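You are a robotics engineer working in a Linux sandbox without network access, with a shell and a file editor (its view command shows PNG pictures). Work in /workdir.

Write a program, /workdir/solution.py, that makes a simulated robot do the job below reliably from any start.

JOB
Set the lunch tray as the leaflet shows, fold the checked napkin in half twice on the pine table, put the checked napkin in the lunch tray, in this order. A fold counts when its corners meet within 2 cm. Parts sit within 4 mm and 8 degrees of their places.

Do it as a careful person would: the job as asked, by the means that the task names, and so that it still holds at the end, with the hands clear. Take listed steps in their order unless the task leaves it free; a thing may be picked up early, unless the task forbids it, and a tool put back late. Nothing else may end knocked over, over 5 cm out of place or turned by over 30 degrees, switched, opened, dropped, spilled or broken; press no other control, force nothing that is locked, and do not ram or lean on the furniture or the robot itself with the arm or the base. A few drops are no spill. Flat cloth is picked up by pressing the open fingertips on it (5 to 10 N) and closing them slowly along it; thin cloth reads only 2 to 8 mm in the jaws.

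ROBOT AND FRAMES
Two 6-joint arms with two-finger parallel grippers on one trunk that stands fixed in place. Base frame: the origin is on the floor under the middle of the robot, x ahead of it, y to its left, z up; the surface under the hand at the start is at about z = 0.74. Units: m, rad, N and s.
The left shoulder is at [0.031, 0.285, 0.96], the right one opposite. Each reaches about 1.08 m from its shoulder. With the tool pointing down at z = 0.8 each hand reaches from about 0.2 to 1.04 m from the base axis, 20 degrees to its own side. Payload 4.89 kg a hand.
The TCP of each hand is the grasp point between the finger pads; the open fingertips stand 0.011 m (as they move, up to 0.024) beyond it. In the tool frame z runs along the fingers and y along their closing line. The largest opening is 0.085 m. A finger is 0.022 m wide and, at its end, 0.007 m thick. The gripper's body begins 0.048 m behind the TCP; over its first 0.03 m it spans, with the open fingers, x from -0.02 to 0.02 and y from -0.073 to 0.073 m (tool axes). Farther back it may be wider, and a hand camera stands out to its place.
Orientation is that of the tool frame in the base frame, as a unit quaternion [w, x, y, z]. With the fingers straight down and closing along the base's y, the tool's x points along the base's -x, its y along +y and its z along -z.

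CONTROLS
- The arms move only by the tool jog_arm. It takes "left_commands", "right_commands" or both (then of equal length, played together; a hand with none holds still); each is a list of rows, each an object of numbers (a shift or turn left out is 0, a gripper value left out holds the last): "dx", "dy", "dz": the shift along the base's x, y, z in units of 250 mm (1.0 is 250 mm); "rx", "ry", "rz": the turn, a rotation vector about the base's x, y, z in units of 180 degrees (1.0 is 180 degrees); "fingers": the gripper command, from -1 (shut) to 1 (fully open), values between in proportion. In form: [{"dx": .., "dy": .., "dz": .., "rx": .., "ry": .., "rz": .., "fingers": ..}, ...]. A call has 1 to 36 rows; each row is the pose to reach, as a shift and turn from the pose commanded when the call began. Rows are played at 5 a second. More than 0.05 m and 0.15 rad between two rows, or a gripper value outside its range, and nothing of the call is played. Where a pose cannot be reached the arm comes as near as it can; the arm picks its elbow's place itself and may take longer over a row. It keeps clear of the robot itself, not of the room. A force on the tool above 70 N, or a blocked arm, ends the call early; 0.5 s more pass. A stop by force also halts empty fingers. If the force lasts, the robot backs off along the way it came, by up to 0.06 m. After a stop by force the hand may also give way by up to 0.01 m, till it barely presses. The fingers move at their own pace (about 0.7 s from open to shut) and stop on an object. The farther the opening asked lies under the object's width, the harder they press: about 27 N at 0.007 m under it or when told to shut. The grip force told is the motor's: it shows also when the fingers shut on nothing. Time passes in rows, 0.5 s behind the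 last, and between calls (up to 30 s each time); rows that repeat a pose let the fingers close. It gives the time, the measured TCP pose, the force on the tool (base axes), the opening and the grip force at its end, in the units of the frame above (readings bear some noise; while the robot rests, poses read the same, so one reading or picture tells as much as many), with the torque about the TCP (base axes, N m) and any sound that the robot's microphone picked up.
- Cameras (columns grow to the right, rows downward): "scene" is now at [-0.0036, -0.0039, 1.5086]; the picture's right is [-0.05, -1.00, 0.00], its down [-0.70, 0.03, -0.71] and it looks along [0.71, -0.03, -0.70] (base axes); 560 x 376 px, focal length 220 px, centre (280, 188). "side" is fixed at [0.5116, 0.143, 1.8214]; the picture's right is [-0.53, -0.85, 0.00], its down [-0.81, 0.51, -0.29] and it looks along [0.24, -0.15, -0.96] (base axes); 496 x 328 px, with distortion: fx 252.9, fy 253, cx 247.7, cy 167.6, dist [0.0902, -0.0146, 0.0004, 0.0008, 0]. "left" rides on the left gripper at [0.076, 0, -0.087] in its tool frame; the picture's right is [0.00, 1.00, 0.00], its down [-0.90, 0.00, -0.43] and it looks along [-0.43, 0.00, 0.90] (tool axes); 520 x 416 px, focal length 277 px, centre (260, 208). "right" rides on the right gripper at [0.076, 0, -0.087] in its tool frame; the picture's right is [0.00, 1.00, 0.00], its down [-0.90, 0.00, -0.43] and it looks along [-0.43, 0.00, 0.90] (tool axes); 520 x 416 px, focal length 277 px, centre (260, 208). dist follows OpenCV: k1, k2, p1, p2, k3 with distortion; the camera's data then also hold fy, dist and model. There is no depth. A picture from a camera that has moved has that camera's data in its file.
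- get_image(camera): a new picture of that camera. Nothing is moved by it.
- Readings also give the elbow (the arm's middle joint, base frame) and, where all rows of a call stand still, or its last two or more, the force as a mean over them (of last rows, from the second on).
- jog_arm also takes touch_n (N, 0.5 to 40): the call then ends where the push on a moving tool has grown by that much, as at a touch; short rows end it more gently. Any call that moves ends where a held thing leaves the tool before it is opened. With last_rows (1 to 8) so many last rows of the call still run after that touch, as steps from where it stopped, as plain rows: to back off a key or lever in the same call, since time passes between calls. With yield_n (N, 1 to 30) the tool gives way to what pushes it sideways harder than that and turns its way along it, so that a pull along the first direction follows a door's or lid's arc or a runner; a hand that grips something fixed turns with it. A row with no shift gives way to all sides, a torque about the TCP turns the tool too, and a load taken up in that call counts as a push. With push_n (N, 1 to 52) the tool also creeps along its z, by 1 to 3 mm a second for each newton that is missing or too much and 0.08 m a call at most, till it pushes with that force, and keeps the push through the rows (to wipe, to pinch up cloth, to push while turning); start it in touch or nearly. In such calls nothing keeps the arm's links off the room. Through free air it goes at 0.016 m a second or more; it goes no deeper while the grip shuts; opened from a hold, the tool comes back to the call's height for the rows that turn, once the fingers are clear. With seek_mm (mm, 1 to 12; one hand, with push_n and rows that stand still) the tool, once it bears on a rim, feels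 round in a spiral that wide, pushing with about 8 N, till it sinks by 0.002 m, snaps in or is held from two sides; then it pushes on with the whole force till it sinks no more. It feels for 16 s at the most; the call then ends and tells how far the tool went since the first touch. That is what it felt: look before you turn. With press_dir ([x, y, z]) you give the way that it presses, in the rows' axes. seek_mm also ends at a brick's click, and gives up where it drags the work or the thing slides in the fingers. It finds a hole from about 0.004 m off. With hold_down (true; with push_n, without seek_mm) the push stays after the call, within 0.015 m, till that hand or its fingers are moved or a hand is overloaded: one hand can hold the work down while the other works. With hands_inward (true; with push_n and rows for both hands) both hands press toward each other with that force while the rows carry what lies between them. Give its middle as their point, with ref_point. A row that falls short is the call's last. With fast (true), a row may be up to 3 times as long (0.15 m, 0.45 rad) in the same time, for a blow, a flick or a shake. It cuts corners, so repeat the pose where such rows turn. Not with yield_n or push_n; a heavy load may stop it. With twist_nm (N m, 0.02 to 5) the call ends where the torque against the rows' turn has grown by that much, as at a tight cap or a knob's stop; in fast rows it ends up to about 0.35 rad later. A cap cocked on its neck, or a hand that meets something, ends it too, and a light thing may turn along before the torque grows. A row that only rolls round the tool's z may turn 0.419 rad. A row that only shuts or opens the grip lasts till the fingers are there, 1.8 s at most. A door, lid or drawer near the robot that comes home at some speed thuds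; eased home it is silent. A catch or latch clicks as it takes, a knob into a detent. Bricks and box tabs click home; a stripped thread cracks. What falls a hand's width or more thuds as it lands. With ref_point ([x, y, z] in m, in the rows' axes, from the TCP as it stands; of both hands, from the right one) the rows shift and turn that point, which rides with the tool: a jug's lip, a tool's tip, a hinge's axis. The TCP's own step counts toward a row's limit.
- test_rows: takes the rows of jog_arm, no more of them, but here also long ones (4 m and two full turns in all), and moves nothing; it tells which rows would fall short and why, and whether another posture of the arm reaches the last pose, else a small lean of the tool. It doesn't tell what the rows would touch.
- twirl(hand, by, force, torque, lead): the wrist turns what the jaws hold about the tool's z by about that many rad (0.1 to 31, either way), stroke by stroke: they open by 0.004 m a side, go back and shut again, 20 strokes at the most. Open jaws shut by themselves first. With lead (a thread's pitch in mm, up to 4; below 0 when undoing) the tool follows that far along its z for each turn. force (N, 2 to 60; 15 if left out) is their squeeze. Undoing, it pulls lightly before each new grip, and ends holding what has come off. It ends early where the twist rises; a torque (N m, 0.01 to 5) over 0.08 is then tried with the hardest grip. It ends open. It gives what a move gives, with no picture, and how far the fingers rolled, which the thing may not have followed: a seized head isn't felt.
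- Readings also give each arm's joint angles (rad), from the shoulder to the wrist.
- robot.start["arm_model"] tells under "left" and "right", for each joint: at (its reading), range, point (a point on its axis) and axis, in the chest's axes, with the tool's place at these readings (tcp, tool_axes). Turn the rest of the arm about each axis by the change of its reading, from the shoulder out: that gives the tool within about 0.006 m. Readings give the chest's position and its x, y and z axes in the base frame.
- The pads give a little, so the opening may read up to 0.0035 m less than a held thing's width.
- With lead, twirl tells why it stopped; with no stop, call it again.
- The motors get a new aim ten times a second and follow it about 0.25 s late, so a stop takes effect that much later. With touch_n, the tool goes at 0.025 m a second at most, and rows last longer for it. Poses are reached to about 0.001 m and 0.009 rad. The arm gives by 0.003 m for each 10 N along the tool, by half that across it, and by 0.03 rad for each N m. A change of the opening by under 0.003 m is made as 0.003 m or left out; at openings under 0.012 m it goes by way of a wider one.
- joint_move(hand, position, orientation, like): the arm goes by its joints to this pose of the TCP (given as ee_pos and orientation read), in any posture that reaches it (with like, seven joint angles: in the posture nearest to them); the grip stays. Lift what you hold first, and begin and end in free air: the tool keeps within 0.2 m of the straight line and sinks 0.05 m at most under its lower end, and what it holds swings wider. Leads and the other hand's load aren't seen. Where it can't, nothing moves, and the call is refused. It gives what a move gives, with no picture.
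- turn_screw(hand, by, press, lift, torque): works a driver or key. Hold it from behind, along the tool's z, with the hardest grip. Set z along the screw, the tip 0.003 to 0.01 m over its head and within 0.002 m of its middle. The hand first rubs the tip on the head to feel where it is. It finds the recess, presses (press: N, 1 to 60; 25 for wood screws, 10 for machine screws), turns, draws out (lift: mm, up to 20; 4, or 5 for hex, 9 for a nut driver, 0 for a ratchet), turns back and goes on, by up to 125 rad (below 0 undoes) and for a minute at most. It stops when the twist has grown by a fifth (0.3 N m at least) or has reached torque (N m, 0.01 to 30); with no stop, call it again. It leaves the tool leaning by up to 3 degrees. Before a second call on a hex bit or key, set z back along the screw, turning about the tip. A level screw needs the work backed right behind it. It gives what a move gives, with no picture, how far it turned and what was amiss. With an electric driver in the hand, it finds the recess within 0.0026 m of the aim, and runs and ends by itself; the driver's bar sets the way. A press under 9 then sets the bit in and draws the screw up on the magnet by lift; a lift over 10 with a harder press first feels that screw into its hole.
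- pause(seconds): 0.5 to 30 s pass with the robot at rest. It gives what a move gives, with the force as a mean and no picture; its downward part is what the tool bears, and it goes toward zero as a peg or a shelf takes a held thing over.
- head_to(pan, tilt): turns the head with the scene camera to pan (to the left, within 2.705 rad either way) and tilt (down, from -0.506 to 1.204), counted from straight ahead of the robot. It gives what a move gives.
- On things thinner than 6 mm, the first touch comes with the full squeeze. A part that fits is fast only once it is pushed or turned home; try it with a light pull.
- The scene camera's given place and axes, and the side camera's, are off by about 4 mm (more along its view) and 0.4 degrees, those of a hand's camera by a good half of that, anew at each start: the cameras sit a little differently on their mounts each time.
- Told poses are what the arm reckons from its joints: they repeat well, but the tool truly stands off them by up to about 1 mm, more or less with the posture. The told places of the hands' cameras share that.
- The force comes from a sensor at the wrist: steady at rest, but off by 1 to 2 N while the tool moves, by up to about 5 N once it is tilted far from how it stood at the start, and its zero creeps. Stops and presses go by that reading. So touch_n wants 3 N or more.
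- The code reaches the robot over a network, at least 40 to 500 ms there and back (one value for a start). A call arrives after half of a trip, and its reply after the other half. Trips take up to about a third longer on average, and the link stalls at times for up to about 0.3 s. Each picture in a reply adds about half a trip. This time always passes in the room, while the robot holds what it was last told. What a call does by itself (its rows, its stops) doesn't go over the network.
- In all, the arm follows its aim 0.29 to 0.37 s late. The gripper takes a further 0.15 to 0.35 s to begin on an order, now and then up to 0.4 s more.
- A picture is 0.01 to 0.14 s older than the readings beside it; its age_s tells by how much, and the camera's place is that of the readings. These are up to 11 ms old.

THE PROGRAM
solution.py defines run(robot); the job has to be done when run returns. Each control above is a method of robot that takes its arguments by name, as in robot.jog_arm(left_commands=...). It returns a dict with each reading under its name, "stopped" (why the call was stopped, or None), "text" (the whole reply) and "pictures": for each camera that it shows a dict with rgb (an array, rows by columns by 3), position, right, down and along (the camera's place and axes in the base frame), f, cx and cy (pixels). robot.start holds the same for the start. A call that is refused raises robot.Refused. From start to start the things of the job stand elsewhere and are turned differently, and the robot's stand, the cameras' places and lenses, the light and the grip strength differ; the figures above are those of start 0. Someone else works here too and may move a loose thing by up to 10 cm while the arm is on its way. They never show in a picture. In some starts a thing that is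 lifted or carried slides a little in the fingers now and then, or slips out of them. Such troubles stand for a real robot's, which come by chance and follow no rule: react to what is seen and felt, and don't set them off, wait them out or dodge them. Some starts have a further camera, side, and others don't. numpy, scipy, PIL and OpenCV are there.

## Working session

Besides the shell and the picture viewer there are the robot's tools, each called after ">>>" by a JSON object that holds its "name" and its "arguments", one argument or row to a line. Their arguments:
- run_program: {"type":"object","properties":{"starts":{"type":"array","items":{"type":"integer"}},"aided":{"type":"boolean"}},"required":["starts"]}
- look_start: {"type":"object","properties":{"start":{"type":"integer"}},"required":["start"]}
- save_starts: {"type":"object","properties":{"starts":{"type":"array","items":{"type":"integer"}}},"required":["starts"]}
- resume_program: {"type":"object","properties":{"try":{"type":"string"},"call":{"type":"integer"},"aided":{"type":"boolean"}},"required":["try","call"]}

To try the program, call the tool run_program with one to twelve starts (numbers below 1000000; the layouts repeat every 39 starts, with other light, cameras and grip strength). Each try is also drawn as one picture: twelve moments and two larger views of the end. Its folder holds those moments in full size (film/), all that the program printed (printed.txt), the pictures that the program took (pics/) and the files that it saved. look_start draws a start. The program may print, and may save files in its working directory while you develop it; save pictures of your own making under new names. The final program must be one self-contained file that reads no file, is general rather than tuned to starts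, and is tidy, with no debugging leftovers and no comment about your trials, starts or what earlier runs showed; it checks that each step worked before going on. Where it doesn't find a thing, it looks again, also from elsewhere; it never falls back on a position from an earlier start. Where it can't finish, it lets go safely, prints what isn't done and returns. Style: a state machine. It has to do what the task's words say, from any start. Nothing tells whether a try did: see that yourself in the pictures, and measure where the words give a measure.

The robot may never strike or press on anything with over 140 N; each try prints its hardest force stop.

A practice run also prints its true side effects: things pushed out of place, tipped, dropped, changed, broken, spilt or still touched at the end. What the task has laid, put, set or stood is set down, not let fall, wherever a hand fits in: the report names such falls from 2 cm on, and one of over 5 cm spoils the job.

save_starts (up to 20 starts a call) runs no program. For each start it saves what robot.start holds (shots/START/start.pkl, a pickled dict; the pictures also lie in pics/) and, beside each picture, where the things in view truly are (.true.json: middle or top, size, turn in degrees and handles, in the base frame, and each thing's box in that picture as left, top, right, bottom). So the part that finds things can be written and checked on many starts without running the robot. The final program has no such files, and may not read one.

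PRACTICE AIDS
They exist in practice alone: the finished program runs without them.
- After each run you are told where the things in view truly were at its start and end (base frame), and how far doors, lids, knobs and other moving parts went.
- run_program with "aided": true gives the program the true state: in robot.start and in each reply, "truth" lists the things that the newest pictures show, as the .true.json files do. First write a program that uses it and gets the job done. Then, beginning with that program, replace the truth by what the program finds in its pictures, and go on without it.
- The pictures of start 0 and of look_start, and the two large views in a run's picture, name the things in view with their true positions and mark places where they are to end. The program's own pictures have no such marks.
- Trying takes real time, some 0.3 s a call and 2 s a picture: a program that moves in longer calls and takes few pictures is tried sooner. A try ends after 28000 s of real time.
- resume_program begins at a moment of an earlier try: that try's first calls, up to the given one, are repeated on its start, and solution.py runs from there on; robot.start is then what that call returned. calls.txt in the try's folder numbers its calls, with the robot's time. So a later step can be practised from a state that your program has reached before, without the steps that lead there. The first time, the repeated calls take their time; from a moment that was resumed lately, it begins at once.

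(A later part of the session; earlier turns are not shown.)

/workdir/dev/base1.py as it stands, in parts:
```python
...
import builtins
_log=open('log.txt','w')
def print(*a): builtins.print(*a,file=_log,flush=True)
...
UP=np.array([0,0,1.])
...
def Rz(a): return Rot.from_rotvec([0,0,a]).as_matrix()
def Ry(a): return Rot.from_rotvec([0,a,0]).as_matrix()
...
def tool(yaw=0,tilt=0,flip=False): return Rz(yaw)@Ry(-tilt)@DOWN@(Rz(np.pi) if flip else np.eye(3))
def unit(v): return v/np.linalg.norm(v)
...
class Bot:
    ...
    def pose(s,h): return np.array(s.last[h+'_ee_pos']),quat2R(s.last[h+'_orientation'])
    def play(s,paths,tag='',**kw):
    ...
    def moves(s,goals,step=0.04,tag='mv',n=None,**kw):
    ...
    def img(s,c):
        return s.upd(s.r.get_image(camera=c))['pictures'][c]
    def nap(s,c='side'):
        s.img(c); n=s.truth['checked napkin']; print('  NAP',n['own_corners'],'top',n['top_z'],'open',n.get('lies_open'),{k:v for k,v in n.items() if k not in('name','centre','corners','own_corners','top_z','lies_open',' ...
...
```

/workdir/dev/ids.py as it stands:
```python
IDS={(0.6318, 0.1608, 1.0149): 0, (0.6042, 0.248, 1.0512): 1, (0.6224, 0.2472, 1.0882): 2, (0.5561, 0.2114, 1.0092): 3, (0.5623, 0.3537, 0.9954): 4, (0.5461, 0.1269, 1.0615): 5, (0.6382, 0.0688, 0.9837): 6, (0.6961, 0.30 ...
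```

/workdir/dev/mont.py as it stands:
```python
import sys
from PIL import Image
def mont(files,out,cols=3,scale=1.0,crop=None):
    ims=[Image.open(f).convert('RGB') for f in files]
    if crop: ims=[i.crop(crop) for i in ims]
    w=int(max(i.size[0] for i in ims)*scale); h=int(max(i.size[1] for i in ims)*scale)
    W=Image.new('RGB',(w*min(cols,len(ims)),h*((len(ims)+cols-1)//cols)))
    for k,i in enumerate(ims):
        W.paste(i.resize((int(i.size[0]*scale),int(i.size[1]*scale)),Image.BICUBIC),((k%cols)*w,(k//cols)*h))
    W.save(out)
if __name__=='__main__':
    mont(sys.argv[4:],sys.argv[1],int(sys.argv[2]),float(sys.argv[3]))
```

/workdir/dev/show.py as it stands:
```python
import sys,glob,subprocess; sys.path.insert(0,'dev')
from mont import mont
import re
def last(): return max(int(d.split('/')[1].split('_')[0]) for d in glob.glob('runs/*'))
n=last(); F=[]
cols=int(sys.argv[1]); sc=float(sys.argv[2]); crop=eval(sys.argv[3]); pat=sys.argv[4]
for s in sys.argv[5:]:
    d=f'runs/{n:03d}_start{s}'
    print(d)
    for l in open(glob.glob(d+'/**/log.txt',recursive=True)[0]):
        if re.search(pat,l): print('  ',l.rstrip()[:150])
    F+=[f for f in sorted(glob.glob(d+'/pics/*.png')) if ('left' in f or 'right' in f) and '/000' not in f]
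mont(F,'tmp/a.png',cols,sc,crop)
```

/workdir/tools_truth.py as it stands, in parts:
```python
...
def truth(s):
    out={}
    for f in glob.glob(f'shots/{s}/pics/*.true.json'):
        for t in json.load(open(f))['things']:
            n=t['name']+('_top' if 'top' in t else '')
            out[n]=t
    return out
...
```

>>> {"name": "run_program", "arguments": {
  "starts": [17,32,23,18,10],
  "aided": true
}}

```text
start 17: the program ran to its end; ended at 74 s after 28 calls; force stops 0; side effects: lunch napkin is still touched; picture: runs/016_start17/film.png
truly, at the start (base frame, m): olive jar middle [0.569, -0.483, 0.766], turned -28.0 degrees; tiramisu jar middle [0.547, -0.122, 0.771], turned -64.0 degrees; small glass middle [0.558, -0.406, 0.777], turned -90.0 degrees; lemonade bottle middle [0.823, -0.479, 0.809], turned 50.0 degrees; salt cellar middle [0.523, -0.271, 0.768], turned -81.0 degrees; pepper pot middle [0.655, -0.425, 0.768], turned 121.0 degrees; checked napkin middle [0.742, 0.099, 0.74], its own corners [[0.543, 0.225, 0.741], [0.615, -0.09, 0.741], [0.931, -0.024, 0.741], [0.858, 0.291, 0.741]], 100% lying open; pine table top [0.842, -0.02, 0.74], turned -90.0 degrees; lunch tray top [0.713, -0.223, 0.746], turned -90.0 degrees; lunch tray middle [0.744, -0.245, 0.754], turned -90.0 degrees
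truly, at the end (base frame, m): olive jar middle [0.569, -0.483, 0.766], turned -28.0 degrees; tiramisu jar middle [0.547, -0.122, 0.771], turned -64.0 degrees; small glass middle [0.558, -0.406, 0.777], turned -90.0 degrees; lemonade bottle middle [0.823, -0.479, 0.809], turned 50.0 degrees; salt cellar middle [0.523, -0.271, 0.768], turned -81.0 degrees; pepper pot middle [0.655, -0.425, 0.768], turned 121.0 degrees; checked napkin middle [0.767, 0.083, 0.833], its own corners [[0.763, 0.249, 0.754], [0.766, -0.074, 0.756], [0.771, -0.077, 0.755], [0.778, 0.242, 0.759]], 7% lying open; pine table top [0.842, -0.02, 0.74], turned -90.0 degrees; lunch tray top [0.713, -0.223, 0.746], turned -90.0 degrees; lunch tray middle [0.744, -0.245, 0.754], turned -90.0 degrees; leaflet middle [1.039, -0.118, 0.873], turned -103.0 degrees

start 32: the program ran to its end; ended at 84 s after 28 calls; force stops 0; side effects: lunch napkin is still touched; picture: runs/016_start32/film.png
truly, at the start (base frame, m): olive jar middle [0.532, -0.152, 0.766], turned 35.0 degrees; tiramisu jar middle [0.56, -0.057, 0.771], turned -86.0 degrees; small glass middle [0.542, -0.422, 0.777], turned -6.0 degrees; lemonade bottle middle [0.66, -0.378, 0.809], turned -22.0 degrees; salt cellar middle [0.841, -0.395, 0.768], turned -144.0 degrees; pepper pot middle [0.571, -0.243, 0.768], turned 174.0 degrees; checked napkin middle [0.711, 0.188, 0.74], its own corners [[0.609, 0.401, 0.741], [0.504, 0.096, 0.741], [0.807, -0.016, 0.741], [0.912, 0.29, 0.741]], 100% lying open; pine table top [0.842, 0.03, 0.74], turned -90.0 degrees; lunch tray top [0.713, -0.173, 0.746], turned -90.0 degrees; lunch tray middle [0.744, -0.195, 0.754], turned -90.0 degrees; leaflet middle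 [1.018, 0.03, 0.873], turned -90.0 degrees
truly, at the end (base frame, m): olive jar middle [0.532, -0.152, 0.766], turned 35.0 degrees; tiramisu jar middle [0.56, -0.057, 0.771], turned -86.0 degrees; small glass middle [0.542, -0.422, 0.777], turned -6.0 degrees; lemonade bottle middle [0.66, -0.378, 0.809], turned -22.0 degrees; salt cellar middle [0.841, -0.395, 0.768], turned -144.0 degrees; pepper pot middle [0.571, -0.243, 0.768], turned 174.0 degrees; checked napkin middle [0.765, 0.134, 0.833], its own corners [[0.761, 0.302, 0.756], [0.759, -0.021, 0.755], [0.765, -0.028, 0.756], [0.777, 0.295, 0.759]], 9% lying open; pine table top [0.842, 0.03, 0.74], turned -90.0 degrees; lunch tray top [0.713, -0.173, 0.746], turned -90.0 degrees; leaflet middle [1.018, 0.03, 0.873], turned -90.0 degrees; lunch tray middle [0.744, -0.195, 0.754], turned -90.0 degrees

start 23: the program ran to its end; ended at 80 s after 28 calls; force stops 0; side effects: lunch napkin is still touched; picture: runs/016_start23/film.png
truly, at the start (base frame, m): olive jar middle [0.603, -0.427, 0.766], turned -148.0 degrees; tiramisu jar middle [0.547, -0.054, 0.771], turned 22.0 degrees; small glass middle [0.655, -0.333, 0.777], turned -47.0 degrees; lemonade bottle middle [0.728, -0.435, 0.809], turned -79.0 degrees; salt cellar middle [0.855, -0.348, 0.768], turned -61.0 degrees; pepper pot middle [0.561, -0.247, 0.768], turned 19.0 degrees; checked napkin middle [0.7, 0.26, 0.74], its own corners [[0.514, 0.406, 0.741], [0.554, 0.086, 0.741], [0.875, 0.119, 0.741], [0.835, 0.44, 0.741]], 100% lying open; pine table top [0.842, 0.08, 0.74], turned -90.0 degrees; lunch tray top [0.713, -0.123, 0.746], turned -90.0 degrees; lunch tray middle [0.744, -0.145, 0.754],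 turned -90.0 degrees
truly, at the end (base frame, m): olive jar middle [0.603, -0.427, 0.766], turned -148.0 degrees; tiramisu jar middle [0.547, -0.054, 0.771], turned 22.0 degrees; small glass middle [0.655, -0.333, 0.777], turned -47.0 degrees; lemonade bottle middle [0.728, -0.435, 0.809], turned -79.0 degrees; salt cellar middle [0.855, -0.348, 0.768], turned -61.0 degrees; pepper pot middle [0.561, -0.247, 0.768], turned 19.0 degrees; checked napkin middle [0.764, 0.183, 0.833], its own corners [[0.755, 0.351, 0.755], [0.761, 0.028, 0.757], [0.765, 0.024, 0.755], [0.782, 0.339, 0.762]], 10% lying open; pine table top [0.842, 0.08, 0.74], turned -90.0 degrees; lunch tray top [0.713, -0.123, 0.746], turned -90.0 degrees; leaflet middle [1.007, 0.172, 0.873], turned -92.0 degrees; lunch tray middle [0.744, -0.145, 0.754], turned -90.0 degrees

start 18: the program ran to its end; ended at 74 s after 28 calls; force stops 0; side effects: lunch napkin is still touched; picture: runs/016_start18/film.png
truly, at the start (base frame, m): olive jar middle [0.589, -0.348, 0.766], turned 166.0 degrees; tiramisu jar middle [0.544, -0.04, 0.771], turned 24.0 degrees; small glass middle [0.588, -0.421, 0.777], turned -95.0 degrees; lemonade bottle middle [0.789, -0.385, 0.809], turned 47.0 degrees; salt cellar middle [0.706, -0.325, 0.768], turned 158.0 degrees; pepper pot middle [0.531, -0.266, 0.768], turned -74.0 degrees; checked napkin middle [0.695, 0.271, 0.74], its own corners [[0.544, 0.453, 0.741], [0.517, 0.131, 0.741], [0.838, 0.097, 0.741], [0.865, 0.419, 0.741]], 100% lying open; pine table top [0.842, 0.08, 0.74], turned -90.0 degrees; lunch tray top [0.713, -0.123, 0.746], turned -90.0 degrees; lunch tray middle [0.744, -0.145, 0.754], turned -90.0 degrees
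truly, at the end (base frame, m): olive jar middle [0.589, -0.348, 0.766], turned 166.0 degrees; tiramisu jar middle [0.544, -0.04, 0.771], turned 24.0 degrees; small glass middle [0.588, -0.421, 0.777], turned -95.0 degrees; lemonade bottle middle [0.789, -0.385, 0.809], turned 47.0 degrees; salt cellar middle [0.706, -0.325, 0.768], turned 158.0 degrees; pepper pot middle [0.531, -0.266, 0.768], turned -74.0 degrees; checked napkin middle [0.767, 0.182, 0.832], its own corners [[0.771, 0.347, 0.75], [0.762, 0.025, 0.755], [0.783, 0.031, 0.753], [0.785, 0.338, 0.76]], 9% lying open; pine table top [0.842, 0.08, 0.74], turned -90.0 degrees; lunch tray top [0.713, -0.123, 0.746], turned -90.0 degrees; leaflet middle [1.042, 0.009, 0.873], turned -85.0 degrees; lunch tray middle [0.744, -0.145, 0.754], turned -90.0 degrees

start 10: the program ran to its end; ended at 73 s after 28 calls; force stops 0; side effects: lunch napkin is still touched; picture: runs/016_start10/film.png
truly, at the start (base frame, m): olive jar middle [0.597, -0.219, 0.766], turned 28.0 degrees; tiramisu jar middle [0.592, -0.079, 0.771], turned -93.0 degrees; small glass middle [0.947, -0.443, 0.777], turned -53.0 degrees; lemonade bottle middle [0.748, -0.38, 0.809], turned -124.0 degrees; salt cellar middle [0.579, -0.332, 0.768], turned 92.0 degrees; pepper pot middle [0.816, -0.476, 0.768], turned -53.0 degrees; checked napkin middle [0.737, 0.179, 0.74], its own corners [[0.543, 0.314, 0.741], [0.602, -0.004, 0.741], [0.921, 0.049, 0.741], [0.861, 0.367, 0.741]], 100% lying open; pine table top [0.892, 0.03, 0.74], turned -90.0 degrees; lunch tray top [0.763, -0.173, 0.746], turned -90.0 degrees; lunch tray middle [0.794, -0.195, 0.754], turned -90.0 degrees
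truly, at the end (base frame, m): olive jar middle [0.597, -0.219, 0.766], turned 28.0 degrees; tiramisu jar middle [0.592, -0.079, 0.771], turned -93.0 degrees; small glass middle [0.947, -0.443, 0.777], turned -53.0 degrees; lemonade bottle middle [0.748, -0.38, 0.809], turned -124.0 degrees; salt cellar middle [0.579, -0.332, 0.768], turned 92.0 degrees; pepper pot middle [0.816, -0.476, 0.768], turned -53.0 degrees; checked napkin middle [0.771, 0.205, 0.787], its own corners [[0.845, 0.33, 0.767], [0.625, 0.133, 0.741], [0.864, 0.169, 0.741], [0.854, 0.292, 0.764]], 35% lying open; pine table top [0.892, 0.03, 0.74], turned -90.0 degrees; lunch tray top [0.763, -0.173, 0.746], turned -90.0 degrees; lunch tray middle [0.794, -0.195, 0.754], turned -90.0 degrees; leaflet middle [1.091, -0.014, 0.873], turned -88.0 degrees
```

```bash
cd /workdir; python3 dev/show.py 10 0.5 "(160,60,360,416)" "RESULT|stopped" 17 32 23 18 10
```

```text
runs/016_start17
   RESULT hang 0.125 0.035 0 [ 13. -11.   5.] [ 6. -1. -1.] [-0.2, -0.3, -0.2]
   RESULT base [-2. -4.  1.] [ 6. -3.  1.] len 143
   RESULT drag [-2. -4.  1.] [ 5. -3.  1.] len 143
   RESULT dragT [-6. -5.  1.] [ 1. -3.  1.] len 145
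   RESULT shalT [-6. -5.  1.] [ 1. -3.  1.] len 145
   RESULT endT [-6. -4.  1.] [ 1. -4.  1.] len 146
   RESULT arcT [-6. -4.  1.] [ 2. -3.  1.] len 146
runs/016_start32
   RESULT hang 0.145 0.035 0 [16. -8.  4.] [10. -7.  0.] [0.1, -0.1, -0.2]
   RESULT base [ 2. -5.  0.] [10. -5.  0.] len 142
   RESULT drag [ 2. -6.  0.] [ 6. -5.  1.] len 143
   RESULT dragT [-3. -6.  1.] [ 1. -5.  1.] len 146
   RESULT shalT [-3. -7.  1.] [ 1. -6.  1.] len 146
   RESULT endT [-4. -5.  1.] [ 1. -6.  1.] len 147
   RESULT arcT [-3. -6.  1.] [ 0. -6.  1.] len 147
runs/016_start23
   RESULT hang 0.122 0.035 -0.003 [ 11. -13.   6.] [18. -2. -1.] [-0.1, -0.3, -0.1]
   RESULT base [-3. -2.  1.] [14. -3.  0.] len 141
   RESULT drag [-3. -4.  1.] [11. -3.  0.] len 142
   RESULT dragT [-8. -5.  1.] [ 2. -3.  1.] len 145
   RESULT shalT [-9. -4.  1.] [ 1. -3.  1.] len 145
   RESULT endT [-9. -4.  1.] [ 2. -2.  1.] len 145
   RESULT arcT [-8. -5.  1.] [ 2. -4.  1.] len 145
runs/016_start18
   RESULT hang 0.099 0.035 -0.001 [ 21. -13.   8.] [15.  9. -5.] [-0.3, -0.3, 0.0]
   RESULT base [-6. -3.  1.] [6. 0. 0.] len 143
   RESULT drag [-8. -4.  1.] [5. 0. 1.] len 143
   RESULT dragT [-11.  -4.   1.] [1. 1. 1.] len 146
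   RESULT shalT [-11.  -4.   1.] [1. 1. 1.] len 146
   RESULT endT [-13.  -3.   1.] [1. 1. 1.] len 146
   RESULT arcT [-12.  -4.   1.] [0. 1. 1.] len 146
runs/016_start10
   lift l [0.7091 0.3176 0.929 ] -> [0.708, 0.3179, 0.8138] stopped in row 4 (right hand): the held thing left the tool; the commanded pose is now the me
   lift r [0.7544 0.0454 0.929 ] -> [0.7539, 0.0451, 0.8131] stopped in row 4 (right hand): the held thing left the tool; the commanded pose is now the m
   RESULT hang 0.138 0.045 -0.002 [-59. -30.  -5.] [280. -68.   0.] [-0.3, -0.4, -0.7]
   RESULT base [  8. -42.  -7.] [285. -45.   0.] len 119
   RESULT drag [ 50. -84.   8.] [271.  16.   0.] len 136
   RESULT dragT [ 30. -68.   1.] [263.  12.   0.] len 141
   RESULT shalT [ 47. -79.   9.] [237.  48.   0.] len 148
   RESULT endT [  8. -53.  -2.] [242.  49.   0.] len 141
   RESULT arcT [  2. -40.  -7.] [241.  43.   0.] len 126
```

View /workdir/tmp/a.png

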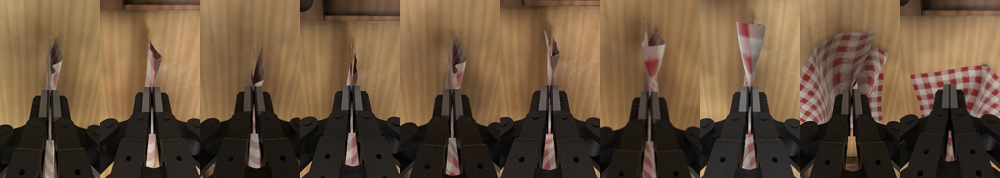

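```bash
cd /workdir && grep "pinch\|lift" runs/016_start10/log.txt | cut -c1-330; grep "pinch" runs/016_start32/log.txt | cut -c1-200; grep "pinch\|lift" runs/011_start25/log.txt | cut -c1-330;  grep "pinch\|lift" runs/011_start2/log.txt | head -4| cut -c1-330
```

```text
pinch l [0.7088 0.3196 0.77  ] -> [0.7092, 0.3192, 0.7654] None t 15.9 F [0.9, -0.5, 6.0] gap 0.0068 2.8 wall 63.3
pinch r [0.7547 0.0434 0.77  ] -> [0.7552, 0.0438, 0.7652] None t 15.9 F [0.9, 1.6, 6.2] gap 0.0084 3.9 wall 63.3
lift l [0.7091 0.3176 0.929 ] -> [0.708, 0.3179, 0.8138] stopped in row 4 (right hand): the held thing left the tool; the commanded pose is now the measured one t 17.1 F [0.3, 0.0, -1.0] gap 0.002 21.9 wall 8.7
lift r [0.7544 0.0454 0.929 ] -> [0.7539, 0.0451, 0.8131] stopped in row 4 (right hand): the held thing left the tool; the commanded pose is now the measured one t 17.1 F [-0.1, 0.1, -1.0] gap 0.0 18.0 wall 8.7
pinch l [0.7581 0.3288 0.77  ] -> [0.7582, 0.3288, 0.7653] None t 14.8 F [-0.8, -0.2, 6.0] gap 0.0019 20.8 wall 57.7
pinch r [0.6579 0.0567 0.77  ] -> [0.6583, 0.057, 0.7654] None t 14.8 F [-0.9, -0.9, 7.0] gap 0.0048 3.2 wall 57.7
pinch l [0.6967 0.2721 0.7706] -> [0.6975, 0.2715, 0.7638] None t 13.2 F [-0.8, 0.0, 6.9] gap 0.0 28.7 wall 38.2
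lift l [0.6975 0.2715 0.9338] -> [0.6972, 0.2715, 0.8082] stopped in row 3 (left hand): the held thing left the tool; the commanded pose is now the measured one t 14.8 F [-0.3, -0.1, -1.2] gap 0.0 28.2 wall 4.5
pinch l [0.7571 0.4212 0.7698] -> [0.7579, 0.4211, 0.7653] None t 14.9 F [0.5, 0.3, 6.3] gap 0.0017 12.5 wall 52.6
pinch r [0.7098 0.1552 0.7701] -> [0.7098, 0.1555, 0.7653] None t 14.9 F [-0.1, 0.1, 6.9] gap 0.0 1.6 wall 52.6
lift l [0.7579 0.4211 0.9353] -> [0.7575, 0.4208, 0.9324] None t 18.1 F [0.1, 0.1, -0.3] gap 0.0017 12.0 wall 16.7
lift r [0.7098 0.1555 0.9353] -> [0.7096, 0.1555, 0.9309] None t 18.1 F [-0.1, -0.3, 1.1] gap 0.0 0.0 wall 16.7
```

```bash
cd /workdir && cat > dev/exp13.py <<'EOF'
def main(robot):
    b=Bot(robot)
    sid=IDS[tuple(robot.start['left_ee_pos'])]
    for c in {0:([0.60,0.26,0.9],[0.60,0.05,0.9]),1:([0.74,0.16,0.9],[0.76,0.03,0.9])}[sid]:
      c=np.array(c); out=[]
      for ang,tl,tr in ((1.0,0,0),(0.8,0,0),(0.6,0,0),(-0.8,0,0),(-1.0,0,0),(-1.2,0,0),(-1.2,0,0.15),(-1.35,0,0.15),(-1.35,0,0.3),(-1.35,0.1,0.2)):
        ey=Rz(ang)@[0,1,0]
        R={'left':tool(ang-np.pi/2,tl),'right':tool(ang+np.pi/2,tr)}
        b.moves({'left':(c+0.12*ey,R['left'],0.05),'right':(c-(0.12 if ang<0 else 0.08)*ey,R['right'],0.05)})
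        b.moves({'left':(c+0.045*ey,R['left'],0.05),'right':(c-0.045*ey,R['right'],0.05)},step=0.005)
        tip=[b.pose(h)[0]+0.024*b.pose(h)[1][:,2] for h in H]
        out.append((ang,tl,tr,round(float(np.linalg.norm(tip[0]-tip[1])),3),b.last['left_joint angles'][6]))
        b.moves({'left':(c+0.12*ey,R['left'],0.05),'right':(c-0.12*ey*(ang<0)-0.08*ey*(ang>0),R['right'],0.05)})
      print('RESULT',c,out)
      b.moves({'left':(c+[0,0.15,0],tool(-1.57),0.05),'right':(c-[0,0.15,0],tool(1.57),0.05)})
def run(robot):
    try: main(robot)
    except Exception as e:
        import traceback; print('RESULT crash',repr(e),traceback.format_exc())
EOF
cat dev/base1.py dev/ids.py dev/cl.py dev/exp13.py > solution.py
```

```text
(no output)
```

>>> {"name": "run_program", "arguments": {
  "starts": [0,1]
}}

```text
start 0: the program ran to its end; ended at 133 s after 62 calls; force stops 0; side effects: none; picture: runs/017_start0/film.png
truly, at the start (base frame, m): olive jar middle [0.708, -0.302, 0.766], turned -108.0 degrees; tiramisu jar middle [0.801, -0.424, 0.771], turned -95.0 degrees; small glass middle [0.858, -0.503, 0.777], turned -84.0 degrees; lemonade bottle middle [0.932, -0.455, 0.809], turned 72.0 degrees; salt cellar middle [0.689, -0.113, 0.768], turned 22.0 degrees; pepper pot middle [0.69, -0.42, 0.768], turned -117.0 degrees; checked napkin middle [0.838, 0.133, 0.74], its own corners [[0.683, 0.311, 0.741], [0.663, -0.012, 0.741], [0.985, -0.039, 0.741], [1.005, 0.284, 0.741]], 100% lying open; pine table top [0.992, -0.02, 0.74], turned -90.0 degrees; lunch tray top [0.863, -0.223, 0.746], turned -90.0 degrees; lunch tray middle [0.894, -0.245, 0.754], turned -90.0 degrees
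truly, at the end (base frame, m): olive jar middle [0.708, -0.302, 0.766], turned -108.0 degrees; tiramisu jar middle [0.801, -0.424, 0.771], turned -95.0 degrees; small glass middle [0.858, -0.503, 0.777], turned -84.0 degrees; lemonade bottle middle [0.932, -0.455, 0.809], turned 72.0 degrees; salt cellar middle [0.689, -0.113, 0.768], turned 22.0 degrees; pepper pot middle [0.69, -0.42, 0.768], turned -117.0 degrees; checked napkin middle [0.838, 0.133, 0.74], its own corners [[0.683, 0.311, 0.741], [0.663, -0.012, 0.741], [0.985, -0.039, 0.741], [1.005, 0.284, 0.741]], 100% lying open; pine table top [0.992, -0.02, 0.74], turned -90.0 degrees; lunch tray top [0.863, -0.223, 0.746], turned -90.0 degrees; lunch tray middle [0.894, -0.245, 0.754], turned -90.0 degrees

start 1: the program ran to its end; ended at 141 s after 62 calls; force stops 0; side effects: none; picture: runs/017_start1/film.png
truly, at the start (base frame, m): olive jar middle [0.554, -0.02, 0.766], turned -29.0 degrees; tiramisu jar middle [0.531, 0.063, 0.771], turned 170.0 degrees; small glass middle [0.855, -0.295, 0.777], turned 55.0 degrees; lemonade bottle middle [0.617, -0.249, 0.809], turned 132.0 degrees; salt cellar middle [0.57, -0.083, 0.768], turned 156.0 degrees; pepper pot middle [0.534, -0.156, 0.768], turned 136.0 degrees; checked napkin middle [0.714, 0.37, 0.74], its own corners [[0.578, 0.563, 0.741], [0.525, 0.244, 0.741], [0.843, 0.185, 0.741], [0.895, 0.504, 0.741]], 100% lying open; pine table top [0.842, 0.18, 0.74], turned -90.0 degrees; lunch tray top [0.713, -0.023, 0.746], turned -90.0 degrees; lunch tray middle [0.744, -0.045, 0.754], turned -90.0 degrees
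truly, at the end (base frame, m): olive jar middle [0.554, -0.02, 0.766], turned -29.0 degrees; tiramisu jar middle [0.531, 0.063, 0.771], turned 170.0 degrees; small glass middle [0.855, -0.295, 0.777], turned 55.0 degrees; lemonade bottle middle [0.617, -0.249, 0.809], turned 132.0 degrees; salt cellar middle [0.57, -0.083, 0.768], turned 156.0 degrees; pepper pot middle [0.534, -0.156, 0.768], turned 136.0 degrees; checked napkin middle [0.714, 0.37, 0.74], its own corners [[0.578, 0.563, 0.741], [0.525, 0.244, 0.741], [0.843, 0.185, 0.741], [0.895, 0.504, 0.741]], 100% lying open; pine table top [0.842, 0.18, 0.74], turned -90.0 degrees; lunch tray top [0.713, -0.023, 0.746], turned -90.0 degrees; lunch tray middle [0.744, -0.045, 0.754], turned -90.0 degrees; leaflet middle [1.001, 0.078, 0.873], turned -92.0 degrees
```

```bash
cd /workdir && grep -h RESULT runs/017_start*/log.txt
```

```text
RESULT [0.6  0.26 0.9 ] [(1.0, 0, 0, 0.099, -0.586), (0.8, 0, 0, 0.098, -0.799), (0.6, 0, 0, 0.098, -1.012), (-0.8, 0, 0, 0.126, -2.403), (-1.0, 0, 0, 0.153, -2.594), (-1.2, 0, 0, 0.196, -2.782), (-1.2, 0, 0.15, 0.155, -2.78), (-1.35, 0, 0.15, 0.165, -2.909), (-1.35, 0, 0.3, 0.128, -2.904), (-1.35, 0.1, 0.2, 0.117, -2.913)]
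RESULT [0.6  0.05 0.9 ] [(1.0, 0, 0, 0.098, -0.201), (0.8, 0, 0, 0.098, -0.412), (0.6, 0, 0, 0.098, -0.63), (-0.8, 0, 0, 0.098, -2.054), (-1.0, 0, 0, 0.108, -2.246), (-1.2, 0, 0, 0.123, -2.435), (-1.2, 0, 0.15, 0.088, -2.423), (-1.35, 0, 0.15, 0.11, -2.573), (-1.35, 0, 0.3, 0.083, -2.564), (-1.35, 0.1, 0.2, 0.083, -2.587)]
RESULT [0.74 0.16 0.9 ] [(1.0, 0, 0, 0.099, -0.431), (0.8, 0, 0, 0.099, -0.642), (0.6, 0, 0, 0.099, -0.853), (-0.8, 0, 0, 0.105, -2.251), (-1.0, 0, 0, 0.131, -2.45), (-1.2, 0, 0, 0.167, -2.649), (-1.2, 0, 0.15, 0.12, -2.627), (-1.35, 0, 0.15, 0.155, -2.779), (-1.35, 0, 0.3, 0.105, -2.77), (-1.35, 0.1, 0.2, 0.106, -2.782)]
RESULT [0.76 0.03 0.9 ] [(1.0, 0, 0, 0.105, -0.248), (0.8, 0, 0, 0.098, -0.466), (0.6, 0, 0, 0.099, -0.674), (-0.8, 0, 0, 0.1, -2.093), (-1.0, 0, 0, 0.115, -2.286), (-1.2, 0, 0, 0.142, -2.485), (-1.2, 0, 0.15, 0.092, -2.468), (-1.35, 0, 0.15, 0.122, -2.618), (-1.35, 0, 0.3, 0.083, -2.606), (-1.35, 0.1, 0.2, 0.083, -2.625)]
```

```bash
cd /workdir && cat > dev/cl2.py <<'EOF'
H=('left','right'); SG={'left':1,'right':-1}; TZ=0.74
def axes(a): return np.array([np.cos(a),np.sin(a),0]),np.array([-np.sin(a),np.cos(a),0])
def ik(hand,p,R):
    s=SG[hand]; z=R[:,2]
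    W=p-0.242*z-[0.06,0.42*s,0.96]
    az=np.arctan2(W[1],W[0])+s*np.arcsin(min(1,0.134/np.hypot(W[0],W[1])))
    u,n=axes(az); a5=unit(np.cross(z,n)); J=W-0.1*a5
    return 0.8169-np.hypot(J@u,J[2]),np.arctan2(np.cross(a5,R[:,0])@z,-a5@R[:,0])
def spare(q): return min(min(s,(3.05-abs(r))*0.2) for s,r in (ik(k,*q[k][:2]) for k in q))
def pair(c,a,w,h,g=0,lean=0):
    ex,ey=axes(a); out={}
    for k in H:
        R=Rz(a)@Ry(-lean)@tool(-SG[k]*np.pi/2)
        out[k]=(np.array([c[0],c[1],TZ+h])+SG[k]*w*ey-0.024*R[:,2],R,g)
    return out
def seq(b,L,tag,**kw):
    for i in range(0,len(L),36):
        rep=b.play({k:[q[k] for q in L[i:i+36]] for k in H},tag,**kw)
    e=max(np.linalg.norm(b.pose(k)[0]-L[-1][k][0]) for k in H)
    if e>0.008 and not kw: print('RESULT short',tag,round(e,3),rep['stopped'],[round(spare(q),3) for q in L[::3]])
def glide(b,K,w,tag,step=0.016,g=0):
    # K: list of (c,a,h,lean)
    V=[np.array([k[0][0],k[0][1],k[2],k[1]*0.17,k[3]*0.14]) for k in K]
    seq(b,[pair(v,v[3]/0.17,w,v[2],g,v[4]/0.14) for v in dense(V,step)+[V[-1]]],tag)
def pinch(b,c,a,w,gap,push=7,h=0.006,n=7,sh=0):
    ex,ey=axes(a)
    b.moves(pair(c,a,w,0.10,gap)); b.moves(pair(c,a,w,h,gap))
    seq(b,[pair(c,a,w,h,gap)]*4+[pair(c+sh*ex*min(1,(i+1)/n),a,w,h,gap*max(0,1-(i+1)/n)) for i in range(n+1)],'pinch',push_n=push,press_dir=[0,0,-1])
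    for i in range(3):
        P={k:b.pose(k) for k in H}
        b.play({k:[(*P[k],0)]*4 for k in H},'squeeze')
        if max(b.last[k+'_finger_gap'] for k in H)<0.0045: break
def dense(pts,step):
    out=[]
    for a,b in zip(pts[:-1],pts[1:]):
        n=int(np.ceil(np.linalg.norm(b-a)/step))
        out+=[a+(b-a)*(i+1)/n for i in range(n)]
    return out
def release(b,gap,d):
    b.moves({h:(None,None,gap) for h in H},n=4)
    b.moves({h:(b.pose(h)[0]+0.04*UP+d,None,None) for h in H},step=0.015)
    b.moves({h:(b.pose(h)[0]+0.06*UP,None,None) for h in H},step=0.03)
def look(b):
    C=b.nap(); c=np.array(b.truth['checked napkin']['centre'])
    b.moves({'right':([0.55,-0.3,1.0],tool(1.2),None)})
    b.moves({'left':([c[0]-0.03,c[1]+0.06,0.95],tool(-1.57,-0.15),0.085)})
    b.img('left'); C=b.nap()
    b.moves({'left':([0.65,0.35,0.95],tool(-np.pi/2),0.085)})
    return C
W1=0.143
def lay1(e,a,lean):
    ex,ey=axes(a)
    return [(e+0.20*ex,a,0.17,lean),(e+0.18*ex,a,0.13,lean),(e+0.135*ex,a,0.12,lean*0.8),(e,a,0.01,0)]
def plan1(xe,yt):
    best=None
    for a in (-1.45,-1.35,-1.25):
        ex,ey=axes(a)
        for ov in (-0.03,-0.01,0.01,0.02,0.03):
            for dy in (0,0.03,0.06,0.09):
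                for lean in (0,0.25,0.5):
                    e=np.array([xe-ov+0.161*ey[0],yt+0.025+dy-0.2*ex[1]+0.1*ey[1],0])
                    s=min(spare(pair(c,a,W1,h,0,l)) for c,a,h,l in lay1(e,a,lean))
                    s=min(s,spare(pair(e+0.075*ex,a+np.pi/2,0.055,0.05)))
                    sc=min(s,0.025)-0.4*max(ov,-0.01)-0.01*lean-0.02*dy+0.01*abs(a)
                    if best is None or sc>best[0]: best=(sc,s,e,a,lean,ov,dy)
    return best
EOF
cat > /tmp/t.py <<'EOF'
import re
src=open('dev/base1.py').read().replace("open('log.txt','w')","__import__('sys').stdout")+open('dev/cl2.py').read()
exec(src)
for tx in (0.842,0.892,0.942,0.992):
    for ty in (-0.02,0.08,0.13,0.18):
        print(tx,ty,plan1(tx-0.355,ty-0.095)[1:])
EOF
python3 /tmp/t.py
```

```text
0.842 -0.02 (np.float64(0.025995490034831814), array([0.6568, 0.1806, 0.    ]), -1.45, 0, -0.01, 0.06)
0.842 0.08 (np.float64(0.03334581254926672), array([0.6541, 0.227 , 0.    ]), -1.35, 0, -0.01, 0)
0.842 0.13 (np.float64(0.03495425186130099), array([0.6698, 0.2813, 0.    ]), -1.25, 0, -0.03, 0)
0.842 0.18 (np.float64(0.020753988330662134), array([0.6498, 0.3313, 0.    ]), -1.25, 0, -0.01, 0)
0.892 -0.02 (np.float64(0.03534769271780336), array([0.7068, 0.1206, 0.    ]), -1.45, 0.5, -0.01, 0)
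0.892 0.08 (np.float64(0.032870301819728456), array([0.7041, 0.227 , 0.    ]), -1.35, 0.25, -0.01, 0)
0.892 0.13 (np.float64(0.028119307975755126), array([0.6998, 0.2813, 0.    ]), -1.25, 0.25, -0.01, 0)
0.892 0.18 (np.float64(0.006191187571406687), array([0.7041, 0.327 , 0.    ]), -1.35, 0, -0.01, 0)
0.942 -0.02 (np.float64(0.024644703879840857), array([0.7541, 0.217 , 0.    ]), -1.35, 0.5, -0.01, 0.09)
0.942 0.08 (np.float64(0.027289834615013886), array([0.7541, 0.227 , 0.    ]), -1.35, 0.5, -0.01, 0)
0.942 0.13 (np.float64(0.016267660035905518), array([0.7341, 0.277 , 0.    ]), -1.35, 0.25, 0.01, 0)
0.942 0.18 (np.float64(-0.00686726956412631), array([0.7368, 0.3206, 0.    ]), -1.45, 0, 0.01, 0)
0.992 -0.02 (np.float64(0.01720390334641797), array([0.7598, 0.2213, 0.    ]), -1.25, 0.5, 0.03, 0.09)
0.992 0.08 (np.float64(0.017740649916585305), array([0.7641, 0.227 , 0.    ]), -1.35, 0.5, 0.03, 0)
0.992 0.13 (np.float64(0.0054106896559965815), array([0.7668, 0.2706, 0.    ]), -1.45, 0.5, 0.03, 0)
0.992 0.18 (np.float64(-0.02561458907555003), array([0.7668, 0.3206, 0.    ]), -1.45, 0, 0.03, 0)
```

```bash
cd /workdir && python3 - <<'EOF'
s=open('dev/cl2.py').read()
a=s.index('def pair'); b=s.index('def seq')
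s=s[:a]+'''from functools import lru_cache
def one(k,tip,a,lean,g):
    ex,ey=axes(a); z=np.sin(lean)*ex-np.cos(lean)*UP; x=SG[k]*ey
    R=np.column_stack([x,np.cross(z,x),z])
    return tip-0.024*z,R,g
def pair(c,a,w,h,g=0,lean=0,fit=False):
    ex,ey=axes(a); out={}
    for k in H:
        tip=np.array([c[0],c[1],TZ+h])+SG[k]*w*ey
        q=one(k,tip,a,lean,g); l=lean
        if fit:
            d=0.02*np.sign(ik(k,*one(k,tip,a,l+0.02,g)[:2])[0]-ik(k,*q[:2])[0])
            while ik(k,*q[:2])[0]<0.015 and abs(l)<0.8:
                l+=d; q=one(k,tip,a,l,g)
        out[k]=q
    return out
def leans(q): return max(np.arccos(-q[k][1][2,2]) for k in q)
'''+s[b:]
s=s.replace("v[4]/0.14) for","v[4]/0.14,True) for")
a=s.index('def lay1')
s=s[:a]+'''def lay1(e,a,lean=0):
    ex,ey=axes(a)
    return [(e+0.19*ex,a,0.17,lean),(e+0.175*ex,a,0.13,lean),(e+0.135*ex,a,0.12,lean),(e,a,0.01,lean)]
def plan1(xe,yt):
    best=None
    for a in (-1.45,-1.35):
        ex,ey=axes(a)
        for ov in (-0.03,-0.01,0.01,0.025):
            for dy in (0,0.04,0.08,0.12):
                e=np.array([xe-ov+0.161*ey[0],yt+0.02+dy-0.19*ex[1]+0.1*ey[1],0])
                Q=[pair(c,a,W1,h,0,0,True) for c,a,h,l in lay1(e,a)[::3]]+[pair(e+0.075*ex,a+np.pi/2,0.055,0.05)]
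                s=min(spare(q) for q in Q)
                sc=min(s,0.015)-0.4*max(ov,-0.01)-0.01*leans(Q[0])-0.04*leans(Q[1])-0.01*dy+0.01*abs(a)
                if best is None or sc>best[0]: best=(sc,s,e,a,[round(leans(q),2) for q in Q],ov,dy)
    return best
'''
open('dev/cl2.py','w').write(s)
EOF
cat >> /tmp/t.py <<'EOF'
print(np.abs(pair([0,0],0.3,.1,0,0,0.4)['left'][1]-Rz(0.3)@Ry(-0.4)@tool(-np.pi/2)).max(), np.abs(pair([0,0],0.3,.1,0,0,0.4)['right'][1]-Rz(0.3)@Ry(-0.4)@tool(np.pi/2)).max())
EOF
time python3 /tmp/t.py | sed 's/np.float64//g'
```

```text
0.842 -0.02 ((0.018378718100278135), array([0.6568, 0.1457, 0.    ]), -1.45, [(0.02), (0.0), (0.0)], -0.01, 0.04)
0.842 0.08 ((0.02231567651607147), array([0.6768, 0.2057, 0.    ]), -1.45, [(0.0), (0.0), (0.0)], -0.03, 0)
0.842 0.13 ((0.023820448047259912), array([0.6741, 0.2623, 0.    ]), -1.35, [(0.0), (0.0), (0.0)], -0.03, 0)
0.842 0.18 ((0.010478020255727572), array([0.6741, 0.3123, 0.    ]), -1.35, [(0.0), (0.0), (0.0)], -0.03, 0)
0.892 -0.02 ((0.016065263040269673), array([0.7068, 0.2257, 0.    ]), -1.45, [(0.06), (0.0), (0.0)], -0.01, 0.12)
0.892 0.08 ((0.01704164131497443), array([0.7068, 0.2057, 0.    ]), -1.45, [(0.12), (0.0), (0.0)], -0.01, 0)
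0.892 0.13 ((0.015321214570939046), array([0.7041, 0.2623, 0.    ]), -1.35, [(0.0), (0.0), (0.0)], -0.01, 0)
0.892 0.18 ((0.011071624975787576), array([0.7041, 0.3123, 0.    ]), -1.35, [(0.0), (0.0), (0.0)], -0.01, 0)
0.942 -0.02 ((0.01606733261515698), array([0.7568, 0.2257, 0.    ]), -1.45, [(0.4), (0.0), (0.0)], -0.01, 0.12)
0.942 0.08 ((0.01528535937166986), array([0.7568, 0.2057, 0.    ]), -1.45, [(0.44), (0.0), (0.0)], -0.01, 0)
0.942 0.13 ((0.008960722352634499), array([0.7568, 0.2557, 0.    ]), -1.45, [(0.34), (0.0), (0.0)], -0.01, 0)
0.942 0.18 ((0.004922214959512949), array([0.7191, 0.3123, 0.    ]), -1.35, [(0.0), (0.0), (0.0)], 0.025, 0)
0.992 -0.02 ((0.015717492785859124), array([0.7868, 0.2257, 0.    ]), -1.45, [(0.66), (0.0), (0.0)], 0.01, 0.12)
0.992 0.08 ((0.016470619408792908), array([0.7868, 0.2057, 0.    ]), -1.45, [(0.7), (0.0), (0.0)], 0.01, 0)
0.992 0.13 ((0.008906049158689732), array([0.7718, 0.2557, 0.    ]), -1.45, [(0.46), (0.0), (0.0)], 0.025, 0)
0.992 0.18 ((-0.019880114191097364), array([0.7718, 0.3057, 0.    ]), -1.45, [(0.36), (0.0), (0.0)], 0.025, 0)
2.220446049250313e-16 2.220446049250313e-16
real	0m1.545s
user	0m1.685s
sys	0m0.048s
```

```bash
cd /workdir && cat > dev/exp14.py <<'EOF'
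def rel(C):
    D=(C-C.mean(0))[:,:2]*1000
    return D.round().astype(int).tolist(),'max %.0f'%max(np.linalg.norm(p-q) for p in D for q in D)
def main(robot):
    b=Bot(robot)
    sid=IDS[tuple(robot.start['left_ee_pos'])]
    gap2,push2,gap3,ins3=CFG[sid]
    C=b.nap(); tb=np.array(b.truth['pine table_top']['top']); xe=tb[0]-0.355; yt=tb[1]-0.095
    c=C.mean(0); ex=unit(C[3]-C[0]+C[2]-C[1]); a=np.arctan2(ex[1],ex[0])
    if spare(pair(c,a,W1,0.05))<0.015:
        c=(C[0]+C[1])/2+0.035*ex
        b.moves(pair(c,a,0.125,0.10,0.02,0,True)); b.moves(pair(c,a,0.125,0.006,0.02,0,True))
        c1=np.array([xe+0.035,yt+0.19,0.74]); n=12
        Q=pair(c,a,0.125,0.006,0.02,0,True); Z=pair(c,a,0.125,0.006,0.02)
        L=[pair(c+(c1-c)*(i+1)/n,a*(1-(i+1)/n),0.125,0.006,0.02) for i in range(n)]
        seq(b,[Q]*3+[{k:(q[k][0]+Q[k][0]-Z[k][0],q[k][1]@Z[k][1].T@Q[k][1],0.02) for k in H} for q in L],'drag',push_n=3,press_dir=[0,0,-1])
        b.moves({h:(b.pose(h)[0]+0.05*UP,None,None) for h in H},step=0.015)
        C=b.nap()
        c=C.mean(0); ex=unit(C[3]-C[0]+C[2]-C[1]); a=np.arctan2(ex[1],ex[0])
    pinch(b,c,a,W1,0.035)
    _,_,e,a1,*_=plan1(xe,yt); K=lay1(e,a1)
    glide(b,[(c,a,0,0),(c,a,0.19,0),(K[0][0],a1,0.19,0),K[0]],W1,'lift'); b.nap()
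    glide(b,K,W1,'lay'); release(b,0.025,0)
    C=look(b); ex,ey=axes(a1)
    print('RESULT1',[(round(1000*v@ex),round(1000*v@ey)) for v in (C[3]-C[0],C[2]-C[1])])
    ex=unit(C[0]+C[3]-C[1]-C[2]); ey=np.cross(UP,ex); a=np.arctan2(ex[1],ex[0])
    c=C.mean(0)+0.079*ey
    pinch(b,c,a,0.055,gap2,push2)
    sp=np.array([max(xe+0.05,0.57),yt+0.12,0.74]); X=np.array([1.,0,0])
    glide(b,[(c,a,0,0),(c,a,0.175,0),(sp+0.19*X,0,0.175,0.3)],0.055,'lift2')
    C=b.nap(); print('RESULT hang',rel(C),(1000*(C[:,2]-C[:,2].mean())).round()); b.img('right')
    for name,K in (('base',[(0.19,.175,.3),(0.16,.13,.3),(0.03,.012,.3)]),('drag',[(0.19,.175,.3),(.175,.125,.3),(.135,.115,.3),(0,.012,.3)]),('dragT',[(0.19,.175,.3),(.175,.125,.4),(.135,.115,.5),(0,.012,.7)])):
        K=[(sp+s*X,0,h,l) for s,h,l in K]
        glide(b,K,0.055,'lay2'); print('RESULT',name,rel(b.nap()))
        if name!='dragT': glide(b,[K[-1],(sp+0.07*X,0,0.14,.3),K[0]],0.055,'up',0.025)
    release(b,0.025,-0.02*X)
    C=look(b)
    print('RESULT2',gap2,push2,rel(C),'len',round(C[:,0].mean()-sp[0],3))
    c=np.array([C[:,0].mean()-0.155+ins3-gap3/2,C[:,1].mean()+0.078,0.74])
    pinch(b,c,0,0.055,gap3,10,h=0.008,sh=gap3/2); c=c+[gap3/2,0,0]
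    g=np.array([tb[0]-0.129,tb[1]-0.203,0.74])
    glide(b,[(c,0,0,0),(c+0.06*X,0,0.19,0.3),(g+0.075*X,0,0.19,0.5)],0.055,'lift3')
    C=b.nap(); print('RESULT hang',rel(C),(1000*(C[:,2]-C[:,2].mean())).round(),C[:,2].mean()); b.img('right')
    glide(b,[(g+0.075*X,0,0.19,0.5),(g+0.075*X,0,0.135,0.5),(g+0.05*X,0,0.115,0.5),(g-0.062*X,0,0.022,0.4)],0.055,'lay3')
    print('RESULT laid',rel(b.nap()))
    release(b,0.02,-0.01*X)
    b.moves(pair(g,0,0.12,0.2,0.05,0.3))
    C=look(b)
    print('RESULT3',gap3,ins3,rel(C),((np.array(b.truth['checked napkin']['centre'])-g)*1000).round())
def run(robot):
    try: main(robot)
    except Exception as e:
        import traceback; print('RESULT crash',repr(e),traceback.format_exc()[-600:])
CFG={35:(0.05,12,0.04,0.025),26:(0.045,12,0.04,0.02),9:(0.05,10,0.04,0.025),19:(0.04,12,0.04,0.03),8:(0.05,15,0.04,0.02),16:(0.06,12,0.05,0.03)}
EOF
cat dev/base1.py dev/ids.py dev/cl2.py dev/exp14.py > solution.py
```

```text
(no output)
```

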